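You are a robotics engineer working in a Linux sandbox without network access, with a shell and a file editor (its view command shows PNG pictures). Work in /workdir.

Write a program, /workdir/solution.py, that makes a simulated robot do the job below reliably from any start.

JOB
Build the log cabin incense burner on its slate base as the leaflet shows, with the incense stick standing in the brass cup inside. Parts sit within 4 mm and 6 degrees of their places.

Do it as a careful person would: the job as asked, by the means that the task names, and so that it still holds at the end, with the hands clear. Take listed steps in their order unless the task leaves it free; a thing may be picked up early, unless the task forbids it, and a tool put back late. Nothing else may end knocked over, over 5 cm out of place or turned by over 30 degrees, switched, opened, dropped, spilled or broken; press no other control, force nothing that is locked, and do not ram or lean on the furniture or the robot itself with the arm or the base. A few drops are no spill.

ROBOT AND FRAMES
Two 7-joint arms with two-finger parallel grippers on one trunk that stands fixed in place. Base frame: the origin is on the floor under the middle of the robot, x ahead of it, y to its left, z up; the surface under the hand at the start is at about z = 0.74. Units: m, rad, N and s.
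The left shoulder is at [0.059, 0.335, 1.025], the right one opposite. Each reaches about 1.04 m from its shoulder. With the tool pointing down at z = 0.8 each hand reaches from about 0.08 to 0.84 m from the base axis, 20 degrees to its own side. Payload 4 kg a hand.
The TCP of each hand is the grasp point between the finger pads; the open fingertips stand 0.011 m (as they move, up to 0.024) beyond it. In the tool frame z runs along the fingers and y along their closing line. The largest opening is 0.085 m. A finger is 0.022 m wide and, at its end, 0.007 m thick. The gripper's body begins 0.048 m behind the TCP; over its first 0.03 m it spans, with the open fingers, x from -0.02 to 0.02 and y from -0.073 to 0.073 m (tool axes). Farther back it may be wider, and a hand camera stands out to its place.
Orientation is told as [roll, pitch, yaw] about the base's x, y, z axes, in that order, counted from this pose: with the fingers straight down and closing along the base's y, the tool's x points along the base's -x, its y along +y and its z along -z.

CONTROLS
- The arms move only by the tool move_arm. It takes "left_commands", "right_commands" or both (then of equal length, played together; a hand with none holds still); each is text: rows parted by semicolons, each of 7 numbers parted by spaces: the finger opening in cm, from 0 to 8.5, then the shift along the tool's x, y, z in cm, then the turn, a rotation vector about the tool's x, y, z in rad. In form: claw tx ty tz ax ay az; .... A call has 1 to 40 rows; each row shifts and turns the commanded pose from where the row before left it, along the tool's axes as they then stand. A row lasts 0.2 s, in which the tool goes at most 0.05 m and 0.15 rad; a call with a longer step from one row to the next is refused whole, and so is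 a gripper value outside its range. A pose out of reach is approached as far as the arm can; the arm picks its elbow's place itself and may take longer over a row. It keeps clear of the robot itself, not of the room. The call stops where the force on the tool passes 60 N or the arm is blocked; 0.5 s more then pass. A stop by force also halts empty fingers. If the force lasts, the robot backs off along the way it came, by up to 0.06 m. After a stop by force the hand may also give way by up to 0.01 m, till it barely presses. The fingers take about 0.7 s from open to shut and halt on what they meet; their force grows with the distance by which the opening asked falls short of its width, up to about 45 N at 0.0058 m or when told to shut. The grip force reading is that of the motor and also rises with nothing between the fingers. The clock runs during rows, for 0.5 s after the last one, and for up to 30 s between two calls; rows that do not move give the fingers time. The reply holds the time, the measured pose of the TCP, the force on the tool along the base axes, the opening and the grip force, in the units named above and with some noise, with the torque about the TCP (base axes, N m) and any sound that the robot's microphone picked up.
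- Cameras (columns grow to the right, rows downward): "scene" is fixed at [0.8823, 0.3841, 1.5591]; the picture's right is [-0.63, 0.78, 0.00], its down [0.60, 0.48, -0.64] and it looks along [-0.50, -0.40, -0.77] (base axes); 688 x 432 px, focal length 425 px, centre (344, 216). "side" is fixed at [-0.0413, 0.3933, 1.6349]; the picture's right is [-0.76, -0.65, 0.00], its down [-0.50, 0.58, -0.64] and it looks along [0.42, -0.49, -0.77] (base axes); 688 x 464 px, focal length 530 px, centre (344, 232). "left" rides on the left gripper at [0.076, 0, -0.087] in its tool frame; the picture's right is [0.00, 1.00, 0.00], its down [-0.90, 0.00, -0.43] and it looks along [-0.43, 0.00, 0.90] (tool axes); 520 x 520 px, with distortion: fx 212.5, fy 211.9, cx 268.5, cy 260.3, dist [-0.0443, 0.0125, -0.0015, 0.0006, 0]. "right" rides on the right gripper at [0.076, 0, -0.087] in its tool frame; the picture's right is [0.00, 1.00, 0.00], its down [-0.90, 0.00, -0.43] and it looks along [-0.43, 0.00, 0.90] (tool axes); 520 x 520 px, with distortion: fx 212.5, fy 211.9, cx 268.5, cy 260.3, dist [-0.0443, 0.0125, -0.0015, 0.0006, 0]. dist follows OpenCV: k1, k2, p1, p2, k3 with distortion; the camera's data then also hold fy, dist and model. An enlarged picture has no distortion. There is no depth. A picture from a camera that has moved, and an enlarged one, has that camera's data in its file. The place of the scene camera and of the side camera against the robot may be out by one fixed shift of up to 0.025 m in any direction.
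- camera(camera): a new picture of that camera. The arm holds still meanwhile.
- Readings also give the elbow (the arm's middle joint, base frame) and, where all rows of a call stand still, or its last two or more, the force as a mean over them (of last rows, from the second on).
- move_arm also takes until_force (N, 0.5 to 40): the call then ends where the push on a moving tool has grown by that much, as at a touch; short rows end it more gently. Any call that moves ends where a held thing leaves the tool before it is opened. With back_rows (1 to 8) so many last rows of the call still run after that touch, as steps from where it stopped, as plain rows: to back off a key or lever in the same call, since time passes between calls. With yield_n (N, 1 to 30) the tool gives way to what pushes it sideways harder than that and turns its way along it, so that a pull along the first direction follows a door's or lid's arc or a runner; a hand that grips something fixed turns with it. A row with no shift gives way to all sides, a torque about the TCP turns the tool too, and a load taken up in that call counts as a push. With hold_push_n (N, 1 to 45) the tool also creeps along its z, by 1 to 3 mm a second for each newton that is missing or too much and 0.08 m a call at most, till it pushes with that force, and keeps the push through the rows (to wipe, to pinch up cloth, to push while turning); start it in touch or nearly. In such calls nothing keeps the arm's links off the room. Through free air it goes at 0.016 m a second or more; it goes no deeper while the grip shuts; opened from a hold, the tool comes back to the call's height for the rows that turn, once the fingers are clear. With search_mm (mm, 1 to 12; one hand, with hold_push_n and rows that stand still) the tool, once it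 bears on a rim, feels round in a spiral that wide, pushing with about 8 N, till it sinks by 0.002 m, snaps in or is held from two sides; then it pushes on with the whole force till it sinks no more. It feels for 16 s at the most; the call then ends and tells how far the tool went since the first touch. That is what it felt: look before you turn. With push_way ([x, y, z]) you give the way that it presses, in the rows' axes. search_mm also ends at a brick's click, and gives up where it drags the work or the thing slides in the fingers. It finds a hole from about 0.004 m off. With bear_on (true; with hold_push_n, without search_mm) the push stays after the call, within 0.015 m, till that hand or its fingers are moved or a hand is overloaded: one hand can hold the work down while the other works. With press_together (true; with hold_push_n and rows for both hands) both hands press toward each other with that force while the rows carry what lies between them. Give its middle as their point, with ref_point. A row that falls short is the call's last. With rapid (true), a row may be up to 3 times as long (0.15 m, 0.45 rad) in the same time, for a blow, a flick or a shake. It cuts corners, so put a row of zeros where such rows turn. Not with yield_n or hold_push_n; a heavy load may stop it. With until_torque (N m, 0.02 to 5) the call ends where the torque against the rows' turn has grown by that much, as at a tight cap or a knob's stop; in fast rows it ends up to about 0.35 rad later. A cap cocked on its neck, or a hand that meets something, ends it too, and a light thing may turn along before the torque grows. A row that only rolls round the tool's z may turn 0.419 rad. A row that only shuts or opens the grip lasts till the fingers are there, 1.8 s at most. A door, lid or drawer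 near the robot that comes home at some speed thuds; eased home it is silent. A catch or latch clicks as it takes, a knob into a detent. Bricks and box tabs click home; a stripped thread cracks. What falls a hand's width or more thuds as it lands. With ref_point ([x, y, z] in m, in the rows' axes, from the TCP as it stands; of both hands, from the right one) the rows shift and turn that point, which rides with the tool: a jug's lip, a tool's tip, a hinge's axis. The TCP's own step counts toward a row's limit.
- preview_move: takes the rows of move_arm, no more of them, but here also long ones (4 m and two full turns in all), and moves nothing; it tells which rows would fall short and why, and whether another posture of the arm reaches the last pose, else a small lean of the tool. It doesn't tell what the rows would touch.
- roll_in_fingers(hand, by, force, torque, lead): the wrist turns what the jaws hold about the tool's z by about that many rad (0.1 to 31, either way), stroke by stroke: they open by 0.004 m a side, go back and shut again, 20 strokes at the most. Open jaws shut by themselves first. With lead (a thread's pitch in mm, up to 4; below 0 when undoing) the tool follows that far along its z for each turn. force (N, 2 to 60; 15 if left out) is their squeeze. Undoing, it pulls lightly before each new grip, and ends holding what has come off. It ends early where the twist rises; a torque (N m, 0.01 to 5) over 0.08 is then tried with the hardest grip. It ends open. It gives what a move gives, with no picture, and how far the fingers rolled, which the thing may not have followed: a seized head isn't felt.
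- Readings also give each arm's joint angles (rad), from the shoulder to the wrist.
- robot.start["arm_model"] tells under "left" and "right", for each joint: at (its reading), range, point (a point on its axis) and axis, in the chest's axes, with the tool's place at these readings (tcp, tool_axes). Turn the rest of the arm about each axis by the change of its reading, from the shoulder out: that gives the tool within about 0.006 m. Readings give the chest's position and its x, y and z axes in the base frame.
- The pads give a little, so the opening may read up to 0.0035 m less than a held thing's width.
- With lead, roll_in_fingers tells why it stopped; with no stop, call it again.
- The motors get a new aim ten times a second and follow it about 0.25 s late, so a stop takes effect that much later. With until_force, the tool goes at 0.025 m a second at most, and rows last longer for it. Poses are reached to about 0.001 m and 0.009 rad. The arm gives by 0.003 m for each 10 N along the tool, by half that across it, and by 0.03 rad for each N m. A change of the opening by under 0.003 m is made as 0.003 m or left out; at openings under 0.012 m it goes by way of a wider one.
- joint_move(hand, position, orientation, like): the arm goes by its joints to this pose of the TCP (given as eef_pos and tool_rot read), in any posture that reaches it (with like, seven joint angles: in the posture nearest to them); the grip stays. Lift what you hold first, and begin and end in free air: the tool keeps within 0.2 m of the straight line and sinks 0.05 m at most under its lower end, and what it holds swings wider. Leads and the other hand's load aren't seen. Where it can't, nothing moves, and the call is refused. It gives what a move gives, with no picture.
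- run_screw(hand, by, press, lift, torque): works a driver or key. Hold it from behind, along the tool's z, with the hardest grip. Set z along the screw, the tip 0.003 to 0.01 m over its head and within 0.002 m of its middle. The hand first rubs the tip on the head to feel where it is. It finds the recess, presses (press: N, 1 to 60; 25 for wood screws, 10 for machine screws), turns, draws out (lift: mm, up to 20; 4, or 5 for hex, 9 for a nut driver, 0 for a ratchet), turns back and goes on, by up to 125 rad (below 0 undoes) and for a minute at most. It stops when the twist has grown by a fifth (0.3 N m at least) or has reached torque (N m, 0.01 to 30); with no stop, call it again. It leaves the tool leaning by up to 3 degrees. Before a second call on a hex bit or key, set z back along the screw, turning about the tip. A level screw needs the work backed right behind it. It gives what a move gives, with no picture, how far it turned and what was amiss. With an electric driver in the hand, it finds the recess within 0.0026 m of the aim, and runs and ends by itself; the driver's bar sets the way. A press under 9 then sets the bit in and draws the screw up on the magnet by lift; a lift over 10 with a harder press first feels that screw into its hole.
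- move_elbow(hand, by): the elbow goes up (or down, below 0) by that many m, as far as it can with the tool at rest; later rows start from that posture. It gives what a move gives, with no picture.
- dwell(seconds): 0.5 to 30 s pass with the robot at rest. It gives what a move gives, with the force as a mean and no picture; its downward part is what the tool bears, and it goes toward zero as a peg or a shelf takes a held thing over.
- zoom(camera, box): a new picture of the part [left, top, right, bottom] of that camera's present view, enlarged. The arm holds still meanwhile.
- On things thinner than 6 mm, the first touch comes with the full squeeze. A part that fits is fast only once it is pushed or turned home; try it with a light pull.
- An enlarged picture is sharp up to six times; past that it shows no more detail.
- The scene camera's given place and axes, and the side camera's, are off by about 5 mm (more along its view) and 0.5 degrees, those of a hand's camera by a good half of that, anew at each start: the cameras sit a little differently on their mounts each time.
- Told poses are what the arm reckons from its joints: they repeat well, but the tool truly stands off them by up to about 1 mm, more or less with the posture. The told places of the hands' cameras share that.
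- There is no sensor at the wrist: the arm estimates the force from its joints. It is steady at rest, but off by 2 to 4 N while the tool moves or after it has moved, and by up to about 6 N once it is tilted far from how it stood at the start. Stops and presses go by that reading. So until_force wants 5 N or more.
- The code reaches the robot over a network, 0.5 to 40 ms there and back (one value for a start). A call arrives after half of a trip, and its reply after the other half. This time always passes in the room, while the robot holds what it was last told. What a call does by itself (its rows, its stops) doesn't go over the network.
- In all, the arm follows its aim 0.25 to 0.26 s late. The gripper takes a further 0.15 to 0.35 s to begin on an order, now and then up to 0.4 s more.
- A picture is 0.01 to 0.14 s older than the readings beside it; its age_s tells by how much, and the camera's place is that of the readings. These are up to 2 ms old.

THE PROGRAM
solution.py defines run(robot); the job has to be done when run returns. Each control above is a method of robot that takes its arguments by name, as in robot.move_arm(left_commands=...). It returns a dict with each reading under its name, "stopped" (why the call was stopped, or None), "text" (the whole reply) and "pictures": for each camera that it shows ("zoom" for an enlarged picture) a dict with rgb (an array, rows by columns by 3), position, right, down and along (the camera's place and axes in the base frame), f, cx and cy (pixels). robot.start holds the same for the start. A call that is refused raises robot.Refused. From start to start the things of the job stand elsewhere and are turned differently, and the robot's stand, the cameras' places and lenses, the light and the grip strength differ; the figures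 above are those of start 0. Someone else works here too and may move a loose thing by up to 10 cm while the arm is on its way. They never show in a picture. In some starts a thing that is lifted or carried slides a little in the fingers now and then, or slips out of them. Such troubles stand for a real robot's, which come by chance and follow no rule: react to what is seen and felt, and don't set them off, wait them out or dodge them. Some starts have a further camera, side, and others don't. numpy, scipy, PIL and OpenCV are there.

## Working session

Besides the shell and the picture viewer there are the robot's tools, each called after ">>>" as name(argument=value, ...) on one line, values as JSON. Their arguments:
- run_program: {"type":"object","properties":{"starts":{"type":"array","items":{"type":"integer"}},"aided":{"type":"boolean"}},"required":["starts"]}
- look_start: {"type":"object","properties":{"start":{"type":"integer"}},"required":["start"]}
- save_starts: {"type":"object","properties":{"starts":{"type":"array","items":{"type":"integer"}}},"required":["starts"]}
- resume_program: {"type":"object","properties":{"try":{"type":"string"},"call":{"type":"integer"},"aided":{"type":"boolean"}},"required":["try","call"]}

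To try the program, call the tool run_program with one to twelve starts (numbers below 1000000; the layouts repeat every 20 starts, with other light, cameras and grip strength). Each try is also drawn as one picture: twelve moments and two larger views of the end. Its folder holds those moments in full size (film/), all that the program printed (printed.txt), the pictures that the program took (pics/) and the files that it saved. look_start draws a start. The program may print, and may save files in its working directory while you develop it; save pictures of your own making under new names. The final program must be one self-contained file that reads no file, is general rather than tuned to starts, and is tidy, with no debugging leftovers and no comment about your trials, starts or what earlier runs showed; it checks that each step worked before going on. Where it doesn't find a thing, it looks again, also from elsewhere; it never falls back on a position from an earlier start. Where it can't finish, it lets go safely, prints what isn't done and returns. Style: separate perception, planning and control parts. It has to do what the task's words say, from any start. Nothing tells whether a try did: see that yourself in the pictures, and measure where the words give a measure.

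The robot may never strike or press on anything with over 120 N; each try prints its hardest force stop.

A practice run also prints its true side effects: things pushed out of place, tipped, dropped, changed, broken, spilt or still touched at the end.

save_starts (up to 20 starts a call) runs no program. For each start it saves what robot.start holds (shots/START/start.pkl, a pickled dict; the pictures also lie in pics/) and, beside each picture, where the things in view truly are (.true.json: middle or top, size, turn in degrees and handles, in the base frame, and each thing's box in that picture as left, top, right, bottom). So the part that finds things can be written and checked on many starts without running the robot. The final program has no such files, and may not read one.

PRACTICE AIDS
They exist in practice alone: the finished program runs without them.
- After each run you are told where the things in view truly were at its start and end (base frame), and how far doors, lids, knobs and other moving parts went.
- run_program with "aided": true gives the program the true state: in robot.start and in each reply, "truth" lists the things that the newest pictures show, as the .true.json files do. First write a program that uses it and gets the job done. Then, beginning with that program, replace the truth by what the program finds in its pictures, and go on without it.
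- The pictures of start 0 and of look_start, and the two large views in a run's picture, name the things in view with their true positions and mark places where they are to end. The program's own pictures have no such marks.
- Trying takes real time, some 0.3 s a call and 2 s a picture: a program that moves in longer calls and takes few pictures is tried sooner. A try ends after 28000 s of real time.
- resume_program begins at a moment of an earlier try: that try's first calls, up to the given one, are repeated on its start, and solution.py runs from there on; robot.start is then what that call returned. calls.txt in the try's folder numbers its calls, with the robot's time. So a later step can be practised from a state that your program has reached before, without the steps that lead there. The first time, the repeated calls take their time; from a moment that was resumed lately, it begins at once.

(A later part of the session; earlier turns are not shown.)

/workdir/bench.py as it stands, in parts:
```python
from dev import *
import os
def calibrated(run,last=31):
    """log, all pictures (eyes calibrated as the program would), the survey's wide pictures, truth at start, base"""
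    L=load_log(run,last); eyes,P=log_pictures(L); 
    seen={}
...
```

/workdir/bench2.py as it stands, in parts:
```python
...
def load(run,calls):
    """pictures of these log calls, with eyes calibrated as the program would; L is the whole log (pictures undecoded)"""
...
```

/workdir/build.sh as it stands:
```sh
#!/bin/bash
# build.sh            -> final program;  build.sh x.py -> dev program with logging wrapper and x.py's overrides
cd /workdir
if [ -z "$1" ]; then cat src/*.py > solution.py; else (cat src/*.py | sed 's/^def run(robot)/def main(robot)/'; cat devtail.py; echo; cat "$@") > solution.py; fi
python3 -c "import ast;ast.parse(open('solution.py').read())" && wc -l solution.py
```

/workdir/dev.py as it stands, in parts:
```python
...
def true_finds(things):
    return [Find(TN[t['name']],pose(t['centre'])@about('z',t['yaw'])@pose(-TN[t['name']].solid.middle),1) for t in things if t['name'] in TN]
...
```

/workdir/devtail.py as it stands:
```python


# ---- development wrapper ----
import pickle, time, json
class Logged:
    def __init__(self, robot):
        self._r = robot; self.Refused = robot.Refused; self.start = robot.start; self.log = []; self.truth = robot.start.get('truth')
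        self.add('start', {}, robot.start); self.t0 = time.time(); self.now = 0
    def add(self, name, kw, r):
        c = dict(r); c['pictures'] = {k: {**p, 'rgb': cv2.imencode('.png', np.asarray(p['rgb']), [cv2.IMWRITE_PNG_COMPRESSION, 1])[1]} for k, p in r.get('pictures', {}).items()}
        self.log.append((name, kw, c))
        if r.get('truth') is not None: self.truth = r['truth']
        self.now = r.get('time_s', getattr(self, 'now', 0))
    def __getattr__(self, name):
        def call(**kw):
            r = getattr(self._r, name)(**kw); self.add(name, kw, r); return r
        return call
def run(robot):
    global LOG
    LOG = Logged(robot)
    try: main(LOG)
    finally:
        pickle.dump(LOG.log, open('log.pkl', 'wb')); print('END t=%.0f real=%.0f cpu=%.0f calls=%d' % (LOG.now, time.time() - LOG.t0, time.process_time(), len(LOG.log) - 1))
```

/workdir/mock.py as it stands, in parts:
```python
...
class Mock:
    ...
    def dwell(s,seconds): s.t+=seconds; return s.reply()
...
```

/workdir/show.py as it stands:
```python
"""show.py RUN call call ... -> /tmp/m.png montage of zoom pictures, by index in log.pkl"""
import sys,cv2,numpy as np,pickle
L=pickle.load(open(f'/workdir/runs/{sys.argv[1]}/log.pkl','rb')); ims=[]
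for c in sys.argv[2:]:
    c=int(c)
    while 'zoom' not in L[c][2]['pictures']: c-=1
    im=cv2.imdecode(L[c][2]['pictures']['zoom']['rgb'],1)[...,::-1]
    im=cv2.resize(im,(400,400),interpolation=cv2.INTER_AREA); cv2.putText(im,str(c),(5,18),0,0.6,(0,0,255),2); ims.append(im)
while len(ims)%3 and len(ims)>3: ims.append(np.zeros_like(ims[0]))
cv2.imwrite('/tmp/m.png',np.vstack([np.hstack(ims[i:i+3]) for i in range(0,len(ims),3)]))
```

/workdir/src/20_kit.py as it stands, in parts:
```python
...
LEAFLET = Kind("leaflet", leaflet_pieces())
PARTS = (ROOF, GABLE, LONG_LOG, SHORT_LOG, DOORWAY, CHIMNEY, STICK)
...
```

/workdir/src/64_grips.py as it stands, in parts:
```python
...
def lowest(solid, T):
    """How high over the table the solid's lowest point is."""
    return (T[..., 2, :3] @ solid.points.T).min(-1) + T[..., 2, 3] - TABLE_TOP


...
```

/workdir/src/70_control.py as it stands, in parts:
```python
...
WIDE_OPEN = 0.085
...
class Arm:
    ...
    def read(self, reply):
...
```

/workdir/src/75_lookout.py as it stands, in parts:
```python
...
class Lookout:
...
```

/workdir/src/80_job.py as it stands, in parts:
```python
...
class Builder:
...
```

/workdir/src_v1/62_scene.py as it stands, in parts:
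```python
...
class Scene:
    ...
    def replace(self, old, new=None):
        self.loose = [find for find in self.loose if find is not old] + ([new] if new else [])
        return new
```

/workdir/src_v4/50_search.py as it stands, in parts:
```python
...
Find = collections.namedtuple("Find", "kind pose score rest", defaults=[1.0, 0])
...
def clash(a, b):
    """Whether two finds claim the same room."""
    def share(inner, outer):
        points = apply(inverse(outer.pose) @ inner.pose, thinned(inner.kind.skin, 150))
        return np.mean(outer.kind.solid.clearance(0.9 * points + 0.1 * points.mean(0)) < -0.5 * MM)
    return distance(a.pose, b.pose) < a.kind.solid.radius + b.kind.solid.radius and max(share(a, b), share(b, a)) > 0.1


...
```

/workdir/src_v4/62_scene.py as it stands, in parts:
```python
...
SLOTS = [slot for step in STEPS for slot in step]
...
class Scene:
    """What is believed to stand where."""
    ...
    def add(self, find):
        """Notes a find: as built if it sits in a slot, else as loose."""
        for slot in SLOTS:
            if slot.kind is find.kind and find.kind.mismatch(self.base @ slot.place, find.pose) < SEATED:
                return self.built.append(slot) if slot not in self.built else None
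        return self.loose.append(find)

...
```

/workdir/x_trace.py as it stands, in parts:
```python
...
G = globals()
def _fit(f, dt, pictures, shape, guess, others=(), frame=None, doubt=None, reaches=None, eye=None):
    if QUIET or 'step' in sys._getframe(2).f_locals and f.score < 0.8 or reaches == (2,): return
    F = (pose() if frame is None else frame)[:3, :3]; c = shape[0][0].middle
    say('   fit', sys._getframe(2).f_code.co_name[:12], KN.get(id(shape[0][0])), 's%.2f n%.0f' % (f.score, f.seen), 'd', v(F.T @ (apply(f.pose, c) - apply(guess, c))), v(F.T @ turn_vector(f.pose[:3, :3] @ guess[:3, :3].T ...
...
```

```bash
cd /workdir && export OMP_NUM_THREADS=1 && cat > mkresume.py <<'E'
"""mkresume.py RUN CALL [N_SURE] -> x_resume.py: overlay that restores the program's state at that call (dev only)."""
from bench2 import *
import base64,zlib
run,call=sys.argv[1],int(sys.argv[2]); sure=int(sys.argv[3]) if len(sys.argv)>3 else 0
L,P,W,truth,base=load(run,[]); st=dict(L[0][2]); st.pop('truth',None)
st['pictures']={s:{**st['pictures'][s],'rgb':np.zeros((520,520,3),np.uint8)} for s in('left','right')}
eyes={p.side:dict(mount=p.eye.mount,offset=p.eye.offset,error=p.eye.error,white=p.eye.white,table=p.eye.table,pairs=p.eye.pairs[:12]) for p in P.values()}
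sc=Scene(); sc.base=base.pose; recent={}
for _,_,r in L[max(call-25,0):call+1]:
    for t in r.get('truth') or []: recent[(t['name'],tuple(t['centre']))]=t
for f in true_finds([t for t in recent.values() if t.get('tilt',0) in (0,180)]):
    if f.kind in PARTS and not any(clash(f,o) for o in sc.loose): sc.add(f)
built=sorted(set(range(sure))|{SLOTS.index(s) for s in sc.built}); names=lambda fs:[(f.kind.name,f.pose) for f in fs]
loose=names([f for f in sc.loose if lowest(f.kind.solid,f.pose)<0.003]+[t for t in truth if t.kind is LEAFLET])
last=[r for _,_,r in L[:call+1] if 'time_s' in r][-1]
blob=base64.b64encode(zlib.compress(pickle.dumps((st,eyes,base.pose,built,loose)))).decode()
open('x_resume.py','w').write(f'''
import base64, zlib
_st, _eyes, _base, _built, _loose = pickle.loads(zlib.decompress(base64.b64decode("{blob}")))
_init = Builder.__init__
def _resumed(self, robot):
    robot.start = _st; _init(self, robot); r = robot.dwell(seconds=0.5); sc = self.scene
    for arm in self.crew.arms:
        vars(arm.eye).update(_eyes[arm.side]); arm.read(r); arm.opening = min(arm.gap, WIDE_OPEN); arm.parked = arm.tool[1, 3] * arm.sign > 0.5
    sc.base, sc.table, sc.built = _base, arm.eye.table, [SLOTS[k] for k in _built]
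    sc.loose = [Find(next(k for k in (LEAFLET, *PARTS) if k.name == n), T) for n, T in _loose]
Builder.__init__ = _resumed
Lookout.survey = lambda self: None
''')
print(built,[n for n,_ in loose])
E
python3 mkresume.py 016_start35 434 12 && ./build.sh x_trace.py x_resume.py
```

```text
[0, 1, 2, 3, 4, 5, 6, 7, 8, 9, 10, 11] ['chimney', 'leaflet']
2180 solution.py
```

>>> resume_program(try="016_start35", call=434, aided=true)

```text
start 35: the program ran to its end; ended at 953 s after 143 calls; force stops 0; side effects: none; picture: runs/017_start35/film.png
truly, at the start (base frame, m): slate base middle [0.53, -0.046, 0.754], turned 179.0 degrees; incense stick middle [0.31, -0.037, 0.755], turned 82.0 degrees; short notched log middle [0.524, -0.239, 0.753], turned -166.0 degrees; long notched log middle [0.28, 0.23, 0.753], turned -90.0 degrees; short notched log middle [0.337, -0.324, 0.753], turned 1.0 degrees; long notched log middle [0.229, 0.229, 0.753], turned 90.0 degrees; short notched log middle [0.316, -0.368, 0.753], turned 0.0 degrees; long notched log middle [0.402, 0.183, 0.753], turned -94.0 degrees; short notched log middle [0.445, -0.491, 0.753], turned 67.0 degrees; long notched log middle [0.345, 0.256, 0.753], turned 93.0 degrees; cabin gable middle [0.465, 0.214, 0.772], turned 84.0 degrees; cabin gable middle [0.611, 0.267, 0.772], turned 39.0 degrees; cabin doorway middle [0.29, -0.186, 0.768], turned -35.0 degrees; cabin roof middle [0.648, -0.382, 0.786], turned -1.0 degrees; stone chimney middle [0.341, -0.121, 0.757], turned 126.0 degrees; log cabin leaflet middle [0.78, -0.056, 0.873], turned -85.0 degrees
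truly, at the end (base frame, m): slate base middle [0.53, -0.045, 0.754], turned 179.0 degrees; incense stick middle [0.53, -0.059, 0.774], turned 116.0 degrees; short notched log middle [0.46, -0.057, 0.769], turned -91.0 degrees; long notched log middle [0.529, -0.108, 0.782], turned 178.0 degrees; short notched log middle [0.461, -0.055, 0.795], turned 88.0 degrees; long notched log middle [0.532, -0.008, 0.782], turned -1.0 degrees; short notched log middle [0.601, -0.059, 0.795], turned 89.0 degrees; long notched log middle [0.529, -0.107, 0.808], turned 178.0 degrees; short notched log middle [0.6, -0.06, 0.769], turned 89.0 degrees; long notched log middle [0.532, -0.007, 0.808], turned 178.0 degrees; cabin gable middle [0.461, -0.054, 0.84], turned 88.0 degrees; cabin gable middle [0.6, -0.058, 0.84], turned -91.0 degrees; cabin doorway middle [0.532, 0.022, 0.784], turned 179.0 degrees; cabin roof middle [0.531, -0.056, 0.861], turned 178.0 degrees; stone chimney middle [0.532, -0.056, 0.91], turned 178.0 degrees
the cabin is not where it was; looking again
the cabin is built
END t=953 real=442 cpu=52 calls=143
```

```bash
cd /workdir && grep -v "   stray\|   explain" runs/017_start35/trace.txt | awk '/HANDOVER/{f=1} f||!/   fit /' | cut -c1-190 | head -70
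```

```text
 712.8 #1 REVIEW [380 0]
 720.8 #9    MOVED incense stick 1.00 [530 -57 773] rNone up[0.00 0.00 1.00];
 720.8 #9    MOVED gable 1.00 [600 -59 839] rNone up[0.00 -0.00 1.00];
 720.8 #9    MOVED gable 1.00 [460 -56 839] rNone up[0.00 -0.00 1.00];
 728.2 #15 INSPECT 3s True roof 0.97 [540 -236 775] r1 up[0.00 0.73 -0.68]; TRUE cabin [539 -237 775] y-1.0 t133
 739.4 #21 INSPECT 3s True gable 0.89 [600 -59 839] rNone up[0.00 -0.00 1.00]; TRUE cabin [600 -58 840] y-91.0 t0
 750.0 #27 INSPECT 4s True gable 0.96 [460 -56 839] rNone up[0.00 -0.00 1.00]; TRUE cabin [461 -54 840] y88.0 t0
 761.2 #33 INSPECT 2s True incense stick 0.81 [530 -57 773] rNone up[0.00 0.00 1.00]; TRUE incense [530 -59 774] y116.0 t0
 761.2 #33 reviewed 20s built 12 missing [] roof 0.97 [540 -236 775] r1 up[0.00 0.73 -0.68];
 761.2 #33 PICK 0s none 12
 761.2 #33 PICK 0s none 752
 761.2 #33 PICK 2s right roof 0.97 [540 -236 775] r1 up[0.00 0.73 -0.68]; of 228 z [-0.26 0.15 -0.96] open 19 cost 2.8
 785.0 #38   move right True  left [-0.9 0.2 0.6] 0.3deg F [-3.9 3.6 1.6] gap 19.1 sq 0
 786.3 #39   grasp #1 gap 5.0 sq 25
 786.3 #40 HANDOVER from right
 800.1 #44    fit sight_load roof s0.95 n158 d [-0.1 -0.3 -0.2] [0.2 -0.0 -0.2]
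 800.1 #44    fit sight_load roof s0.96 n159 d [-0.1 -0.3 -0.2] [0.2 -0.0 -0.2]
 800.1 #44    fit fit_with_ret roof s0.95 n160 d [-0.1 -0.3 -0.2] [0.2 0.0 -0.2]
 804.8 #46    fit fit_with_ret roof s0.91 n338 d [-2.6 -3.8 -0.8] [-0.2 0.1 -0.2]
 806.3 #48    fit fit_with_ret roof s0.92 n359 d [-0.3 -0.0 -0.3] [0.0 -0.0 0.0]
 815.3 #49   move left True  left [-0.1 0.6 0.4] 0.4deg F [-0.1 2.9 0.2] gap 45.9 sq 0
 817.0 #50   grasp #2 gap 32.0 sq 27
 817.0 #51    fit sight_load roof s0.88 n143 d [-0.6 -0.2 -0.0] [-0.0 -0.1 -0.0]
 817.0 #51    fit sight_load roof s0.88 n143 d [-0.6 -0.1 -0.0] [-0.0 -0.1 -0.0]
 817.0 #51    fit fit_with_ret roof s0.89 n144 d [-0.6 -0.2 -0.0] [-0.0 -0.1 -0.0]
 819.5 #53 handed to left [458 228 902] [0.31 -0.72 -0.62]
 825.0 #54 LANDING 0s roof 1.00 [510 210 786] r0;
 835.0 #57    fit sight_load roof s0.93 n169 d [0.0 -0.0 0.1] [0.1 0.0 0.0]
 835.0 #57    fit sight_load roof s0.92 n168 d [0.1 -0.0 0.1] [0.1 0.1 0.1]
 835.0 #57    fit fit_with_ret roof s0.92 n168 d [0.1 -0.0 0.1] [0.2 0.1 0.1]
 837.5 #59   move left False stopped in row 1 (left hand): the force on the tool changed by as much as was asked; the c left [0.1 0.4 -2.4] 0.2deg F [0.3 1.7 0.7] gap 32.0 sq 27
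 848.0 #67 INSPECT 4s True roof 0.95 [510 210 786] r0; TRUE cabin [511 212 786] y90.0 t0
 848.0 #67 PICK 0s left roof 0.95 [510 210 786] r0; of 12 z [-0.00 0.00 -1.00] open 46 cost 0.3
 853.6 #69    fit sight_cabin slate base s0.56 n198 d [-2.8 -2.3 0.3] [-0.2 0.3 -0.2]
 857.7 #71    fit fit_with_ret roof s0.96 n310 d [-0.2 -0.1 -0.2] [-0.0 -0.0 0.0]
 858.9 #73    fit fit_with_ret roof s0.96 n286 d [0.3 0.1 -0.0] [-0.0 -0.0 -0.0]
 861.1 #74   move left True  left [-0.5 0.1 0.8] 0.3deg F [-1.3 2.7 -0.2] gap 45.9 sq 0
 862.9 #75   grasp #3 gap 32.0 sq 26
 862.9 #76    fit sight_load roof s0.93 n201 d [-0.0 -0.1 0.1] [-0.2 -0.1 0.1]
 862.9 #76    fit sight_load roof s0.94 n201 d [-0.0 -0.1 0.1] [-0.2 -0.1 0.1]
 862.9 #76    fit fit_with_ret roof s0.94 n201 d [-0.0 -0.1 0.1] [-0.2 -0.1 0.1]
 870.4 #78    fit sight_load roof s0.92 n200 d [0.1 -0.1 0.2] [-0.1 0.0 0.0]
 870.4 #78    fit sight_load roof s0.92 n199 d [0.1 -0.0 0.2] [-0.1 0.0 0.0]
 870.4 #78    fit fit_with_ret roof s0.92 n199 d [0.1 -0.1 0.2] [-0.1 0.0 0.0]
 870.4 #79    fit sight_cabin slate base s0.00 n0 d [0.0 0.0 0.0] [0.0 0.0 0.0]
 872.4 #81    fit sight_load roof s0.93 n200 d [-0.0 -0.0 -0.0] [-0.0 -0.0 -0.0]
 872.4 #81    fit sight_load roof s0.93 n199 d [-0.0 -0.0 0.0] [-0.0 -0.0 -0.0]
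 872.4 #81    fit fit_with_ret roof s0.94 n199 d [-0.0 -0.0 -0.0] [-0.0 -0.0 -0.0]
 872.4 #82    fit sight_cabin slate base s0.00 n0 d [0.0 0.0 0.0] [0.0 0.0 0.0]
 874.3 #83   move left True  left [-0.4 0.5 -0.7] 0.2deg F [-0.5 1.4 1.4] gap 32.0 sq 27
 876.9 #86    fit sight_cabin slate base s0.12 n33 d [1.4 0.4 -0.0] [-0.0 -0.0 -0.3]
 876.9 #86 PICK 0s left chimney 1.00 [341 -121 757] r0; of 48 z [0.00 0.00 -1.00] open 46 cost 0.1
 880.2 #88    fit fit_with_ret chimney s0.95 n290 d [-2.8 -0.4 -0.4] [0.0 0.0 -0.5]
 882.0 #90    fit fit_with_ret chimney s0.99 n485 d [-0.3 0.1 -0.4] [0.0 0.0 0.1]
 884.0 #91   move left True  left [-0.7 -0.0 -0.1] 0.2deg F [-0.8 0.6 -0.4] gap 46.5 sq 0
 885.6 #92   grasp #4 gap 32.0 sq 26
 885.6 #93    fit sight_load chimney s0.90 n341 d [-0.3 -0.2 0.6] [-0.0 0.4 -0.1]
 885.6 #93    fit sight_load chimney s0.90 n340 d [-0.4 -0.2 0.7] [-0.1 0.4 -0.1]
 885.6 #93    fit fit_with_ret chimney s0.90 n339 d [-0.4 -0.2 0.8] [-0.2 0.5 -0.2]
 891.5 #95    fit sight_load chimney s0.90 n312 d [-0.1 0.1 0.0] [0.0 -0.0 0.1]
 891.5 #95    fit sight_load chimney s0.90 n313 d [-0.1 0.1 0.0] [0.0 -0.0 0.1]
 891.5 #95    fit fit_with_ret chimney s0.90 n314 d [-0.1 0.1 0.1] [0.1 -0.0 0.3]
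 891.5 #96    fit sight_cabin slate base s0.39 n63 d [0.5 2.2 -1.1] [0.2 -0.1 -0.4]
 891.5 #96 TROUBLE the cabin is not where it was [527 -60 740] 5.9s after grasp []
 891.5 #96 LANDING 0s chimney 1.00 [480 120 757] r0;
 895.9 #98    fit sight_load chimney s0.98 n278 d [0.0 -0.0 -0.2] [0.1 -0.4 0.1]
 895.9 #98    fit sight_load chimney s0.98 n278 d [0.1 -0.0 -0.2] [0.1 -0.4 0.1]
 895.9 #98    fit fit_with_ret chimney s0.98 n279 d [0.5 -0.1 -0.9] [0.1 -1.0 0.1]
 899.3 #100   move left True  left [-0.1 -0.1 -0.8] 0.3deg F [0.9 0.0 2.5] gap 32.0 sq 26
 906.9 #108 INSPECT 4s True chimney 0.92 [481 120 757] r0; TRUE stone [483 122 757] y-180.0 t0
```

```bash
cd /workdir && export OMP_NUM_THREADS=1 && python3 - <<'E'
s=open('mkresume.py').read()
s=s.replace("blob=base64.b64encode(zlib.compress(pickle.dumps((st,eyes,base.pose,built,loose)))).decode()",
"import os\nALL=pickle.load(open('resume.pkl','rb')) if os.path.exists('resume.pkl') else {}\nALL[last['time_s']]=(st,eyes,base.pose,built,loose); pickle.dump(ALL,open('resume.pkl','wb'))\nblob=base64.b64encode(zlib.compress(pickle.dumps(ALL))).decode()")
s=s.replace("_st, _eyes, _base, _built, _loose = pickle.loads(","_ALL = pickle.loads(")
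s=s.replace("    robot.start = _st; _init(self, robot); r = robot.dwell(seconds=0.5); sc = self.scene\n","    r = robot.dwell(seconds=0.5); _st, _eyes, _base, _built, _loose = _ALL[min(_ALL, key=lambda t: abs(t - r['time_s']))]\n    robot.start = _st; _init(self, robot); sc = self.scene\n")
open('mkresume.py','w').write(s)
E
python3 mkresume.py 014_start35 356 7; python3 mkresume.py 014_start29 341 9; python3 mkresume.py 016_start31 55 0; ./build.sh x_trace.py x_resume.py
```

```text
[0, 1, 2, 3, 4, 5, 6] ['long log', 'gable', 'gable', 'doorway', 'roof', 'chimney', 'short log', 'leaflet']
[0, 1, 2, 3, 4, 5, 6, 7, 8] ['gable', 'gable', 'doorway', 'roof', 'chimney', 'leaflet']
[] ['incense stick', 'short log', 'long log', 'short log', 'long log', 'short log', 'long log', 'short log', 'long log', 'gable', 'gable', 'doorway', 'roof', 'chimney', 'leaflet']
2181 solution.py
```

>>> resume_program(try="014_start35", call=356, aided=true)

```text
start 35: the program ran to its end; ended at 1062 s after 243 calls; force stops 0; side effects: none; picture: runs/018_start35/film.png
truly, at the start (base frame, m): slate base middle [0.53, -0.046, 0.754], turned 179.0 degrees; incense stick middle [0.31, -0.037, 0.755], turned 82.0 degrees; short notched log middle [0.524, -0.239, 0.753], turned -166.0 degrees; long notched log middle [0.28, 0.23, 0.753], turned -90.0 degrees; short notched log middle [0.337, -0.324, 0.753], turned 1.0 degrees; long notched log middle [0.229, 0.229, 0.753], turned 90.0 degrees; short notched log middle [0.316, -0.368, 0.753], turned 0.0 degrees; long notched log middle [0.402, 0.183, 0.753], turned -94.0 degrees; short notched log middle [0.445, -0.491, 0.753], turned 67.0 degrees; long notched log middle [0.345, 0.256, 0.753], turned 93.0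 degrees; cabin gable middle [0.465, 0.214, 0.772], turned 84.0 degrees; cabin gable middle [0.611, 0.267, 0.772], turned 39.0 degrees; cabin doorway middle [0.29, -0.186, 0.768], turned -35.0 degrees; cabin roof middle [0.648, -0.382, 0.786], turned -1.0 degrees; stone chimney middle [0.341, -0.121, 0.757], turned 126.0 degrees; log cabin leaflet middle [0.78, -0.056, 0.873], turned -85.0 degrees
truly, at the end (base frame, m): slate base middle [0.53, -0.046, 0.754], turned 179.0 degrees; incense stick middle [0.53, -0.059, 0.774], turned -104.0 degrees; short notched log middle [0.46, -0.057, 0.795], turned -91.0 degrees; long notched log middle [0.531, -0.009, 0.808], turned 179.0 degrees; short notched log middle [0.46, -0.057, 0.769], turned 89.0 degrees; long notched log middle [0.529, -0.109, 0.808], turned -1.0 degrees; short notched log middle [0.6, -0.06, 0.769], turned 89.0 degrees; long notched log middle [0.531, -0.008, 0.782], turned 179.0 degrees; short notched log middle [0.599, -0.061, 0.795], turned -91.0 degrees; long notched log middle [0.529, -0.108, 0.782], turned -1.0 degrees; cabin gable middle [0.46, -0.057, 0.84], turned 89.0 degrees; cabin gable middle [0.6, -0.061, 0.84], turned -91.0 degrees; cabin doorway middle [0.531, 0.021, 0.784], turned 179.0 degrees; cabin roof middle [0.53, -0.059, 0.861], turned -2.0 degrees; stone chimney middle [0.53, -0.059, 0.91], turned 178.0 degrees
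the right hand did not get to where it was sent; looking again
the cabin is built
END t=1062 real=982 cpu=93 calls=243
```

>>> resume_program(try="014_start29", call=341, aided=true)

```text
start 29: the program ran to its end; ended at 828 s after 159 calls; force stops 0; side effects: none; picture: runs/019_start29/film.png
truly, at the start (base frame, m): slate base middle [0.519, -0.059, 0.754], turned 84.0 degrees; incense stick middle [0.381, -0.243, 0.755], turned 70.0 degrees; short notched log middle [0.494, -0.226, 0.753], turned -11.0 degrees; long notched log middle [0.334, 0.229, 0.753], turned -86.0 degrees; short notched log middle [0.398, -0.296, 0.753], turned 1.0 degrees; long notched log middle [0.39, 0.26, 0.753], turned -90.0 degrees; short notched log middle [0.435, -0.372, 0.753], turned -178.0 degrees; long notched log middle [0.693, 0.015, 0.753], turned 100.0 degrees; short notched log middle [0.455, -0.552, 0.753], turned 130.0 degrees; long notched log middle [0.494, 0.258, 0.753], turned -129.0 degrees; cabin gable middle [0.608, 0.156, 0.772], turned 90.0 degrees; cabin gable middle [0.704, 0.292, 0.772], turned -142.0 degrees; cabin doorway middle [0.308, 0.087, 0.768], turned 90.0 degrees; cabin roof middle [0.724, -0.401, 0.786], turned 21.0 degrees; stone chimney middle [0.318, -0.083, 0.757], turned 167.0 degrees
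truly, at the end (base frame, m): slate base middle [0.519, -0.059, 0.754], turned 84.0 degrees; incense stick middle [0.506, -0.058, 0.774], turned 112.0 degrees; short notched log middle [0.499, -0.128, 0.769], turned -5.0 degrees; long notched log middle [0.556, -0.063, 0.808], turned -95.0 degrees; short notched log middle [0.5, -0.128, 0.795], turned -5.0 degrees; long notched log middle [0.457, -0.053, 0.808], turned -95.0 degrees; short notched log middle [0.513, 0.012, 0.769], turned 174.0 degrees; long notched log middle [0.456, -0.053, 0.782], turned 85.0 degrees; short notched log middle [0.513, 0.012, 0.795], turned -5.0 degrees; long notched log middle [0.556, -0.063, 0.782], turned -95.0 degrees; cabin gable middle [0.501, -0.128, 0.84], turned -5.0 degrees; cabin gable middle [0.514, 0.012, 0.84], turned 175.0 degrees; cabin doorway middle [0.586, -0.066, 0.784], turned 85.0 degrees; cabin roof middle [0.507, -0.058, 0.861], turned 85.0 degrees; stone chimney middle [0.508, -0.058, 0.91], turned 85.0 degrees
the doorway is not where it was; looking again
the cabin is built
END t=828 real=598 cpu=58 calls=159
```

>>> resume_program(try="016_start31", call=55, aided=true)

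```text
start 31: the program ran to its end; ended at 153 s after 19 calls; force stops 0; side effects: none; picture: runs/020_start31/film.png
truly, at the start (base frame, m): slate base middle [0.574, -0.065, 0.754], turned 87.0 degrees; incense stick middle [0.427, -0.117, 0.755], turned 24.0 degrees; short notched log middle [0.479, -0.227, 0.753], turned 10.0 degrees; long notched log middle [0.377, 0.227, 0.753], turned -92.0 degrees; short notched log middle [0.419, -0.294, 0.753], turned 7.0 degrees; long notched log middle [0.442, 0.254, 0.753], turned -96.0 degrees; short notched log middle [0.489, -0.403, 0.753], turned 2.0 degrees; long notched log middle [0.509, 0.239, 0.753], turned -97.0 degrees; short notched log middle [0.444, -0.48, 0.753], turned 171.0 degrees; long notched log middle [0.61, 0.2, 0.753], turned -86.0 degrees; cabin gable middle [0.704, 0.158, 0.772], turned 73.0 degrees; cabin gable middle [0.735, -0.015, 0.772], turned 66.0 degrees; cabin doorway middle [0.396, 0.014, 0.768], turned 34.0 degrees; cabin roof middle [0.706, -0.387, 0.786], turned 168.0 degrees; stone chimney middle [0.338, -0.063, 0.757], turned 105.0 degrees
truly, at the end (base frame, m): slate base middle [0.574, -0.065, 0.754], turned 87.0 degrees; incense stick middle [0.54, -0.093, 0.763], turned -11.0 degrees; short notched log middle [0.479, -0.227, 0.753], turned 10.0 degrees; long notched log middle [0.377, 0.227, 0.753], turned -92.0 degrees; short notched log middle [0.419, -0.294, 0.753], turned 7.0 degrees; long notched log middle [0.442, 0.254, 0.753], turned -96.0 degrees; short notched log middle [0.489, -0.403, 0.753], turned 2.0 degrees; long notched log middle [0.509, 0.239, 0.753], turned -97.0 degrees; short notched log middle [0.444, -0.48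, 0.753], turned 171.0 degrees; long notched log middle [0.61, 0.2, 0.753], turned -86.0 degrees; cabin gable middle [0.704, 0.158, 0.772], turned 73.0 degrees; cabin gable middle [0.735, -0.015, 0.772], turned 66.0 degrees; cabin doorway middle [0.396, 0.014, 0.768], turned 34.0 degrees; cabin roof middle [0.706, -0.387, 0.786], turned 168.0 degrees; stone chimney middle [0.338, -0.063, 0.757], turned 105.0 degrees
the incense stick is not where it was; looking again
stopped: there is no way to take the incense stick
not done: incense stick, short log, short log, long log, long log, short log, short log, long log, long log, doorway, gable, gable, roof, chimney
END t=153 real=154 cpu=68 calls=19
```

```bash
cd /workdir && for r in 018_start35 019_start29 020_start31; do echo == $r; grep "TROUBLE\|DROP\|INSPECT\|HANDOVER\|handed\|LANDING\|PUSH\|PICK.*\(none\|rNone\|r[1-9]\)\|move.*False" runs/$r/trace.txt | grep -v "slipped out\|INSPECT.*incense stick.*t0$" | cut -c1-200; done; python3 show.py 020_start31 15 17 19
```

```text
== 018_start35
 638.2 #15 INSPECT 6s True long log 0.72 [254 228 754] r1 up[0.00 1.00 0.00]; TRUE long [255 228 753] y-91.0 t90
 652.5 #21 PICK 0s none 216
 652.5 #21 PICK 2s none 12672
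 652.5 #21 PICK 1s none 4128
 652.5 #21 PICK 2s none 12672
 652.5 #21 PUSH ('right', 'long log 1.00 [224 229 753] r0;', '[2 128 0]')
 698.5 #35 INSPECT 7s True long log 0.79 [225 346 753] r0; TRUE long [227 346 753] y89.0 t0
 712.8 #37   move right False  left [-5.9 42.7 -1.1] 6.4deg F [-1.1 0.7 0.5] gap 39.9 sq 0
 712.8 #37 TROUBLE the right hand did not get to where it was sent [231 303 875] 712.8s after grasp []
 713.5 #38   move right False  left [-0.0 -0.0 67.7] 0.2deg F [-0.6 1.8 1.8] gap 39.9 sq 0
 742.6 #53 INSPECT 6s True long log 0.80 [225 346 753] r0; TRUE long [227 346 753] y89.0 t0
 774.6 #71 PICK 0s none 216
 774.6 #71 PICK 1s none 12672
 774.6 #71 PICK 7s right long log 0.72 [254 228 754] r1 up[0.00 1.00 0.00]; of 4128 z [0.00 0.00 -1.00] open 40 cost 2.3
 792.0 #78 HANDOVER from right
 820.4 #90 handed to left [497 113 951] [-0.08 -0.72 -0.69]
 824.5 #91 LANDING 1s long log 1.00 [330 30 753] r0;
 835.0 #95   move left False stopped in row 1 (left hand): the force on the tool changed by as much as was asked; the c left [0.7 -0.2 -3.0] 0.1deg F [1.1 0.9 -0.3] gap 26.1 sq 26
 843.3 #103 INSPECT 6s True long log 0.95 [330 30 753] r0; TRUE long [332 31 753] y61.0 t0
 970.6 #189 INSPECT 8s True doorway 0.82 [532 23 784] rNone up[0.00 0.01 1.00]; TRUE cabin [531 21 784] y179.0 t0
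== 019_start29
 558.8 #3 TROUBLE the doorway is not where it was [308 87 740] 558.8s after grasp []
 578.2 #18 INSPECT 7s True doorway 0.95 [317 43 761] r4 up[1.00 0.00 -0.07]; TRUE cabin [316 43 761] y153.0 t94
 578.2 #18 PICK 0s none 12
 578.2 #18 PICK 1s right doorway 0.95 [317 43 761] r4 up[1.00 0.00 -0.07]; of 964 z [0.62 -0.32 -0.72] open 22 cost 3.3
 606.7 #26 LANDING 0s doorway 1.00 [360 90 768] r0;
 634.2 #40 INSPECT 8s True doorway 0.95 [359 90 768] r0; TRUE cabin [359 90 768] y150.0 t0
 742.4 #107 INSPECT 11s True doorway 0.78 [586 -65 783] rNone up[0.00 0.01 1.00]; TRUE cabin [586 -66 784] y85.0 t0
== 020_start31
 101.8 #3 TROUBLE the incense stick is not where it was [427 -117 740] 101.8s after grasp []
 119.6 #18 INSPECT 4s True incense stick 0.83 [540 -94 763] rNone up[0.92 0.39 0.01]; TRUE incense [540 -93 763] y-11.0 t90
 119.6 #18 PICK 0s none 240
 119.6 #18 PICK 24s none 23040
 119.6 #18 PICK 10s none 7680
 119.6 #18 PICK 24s none 23040
 119.6 #18 PUSH None
```

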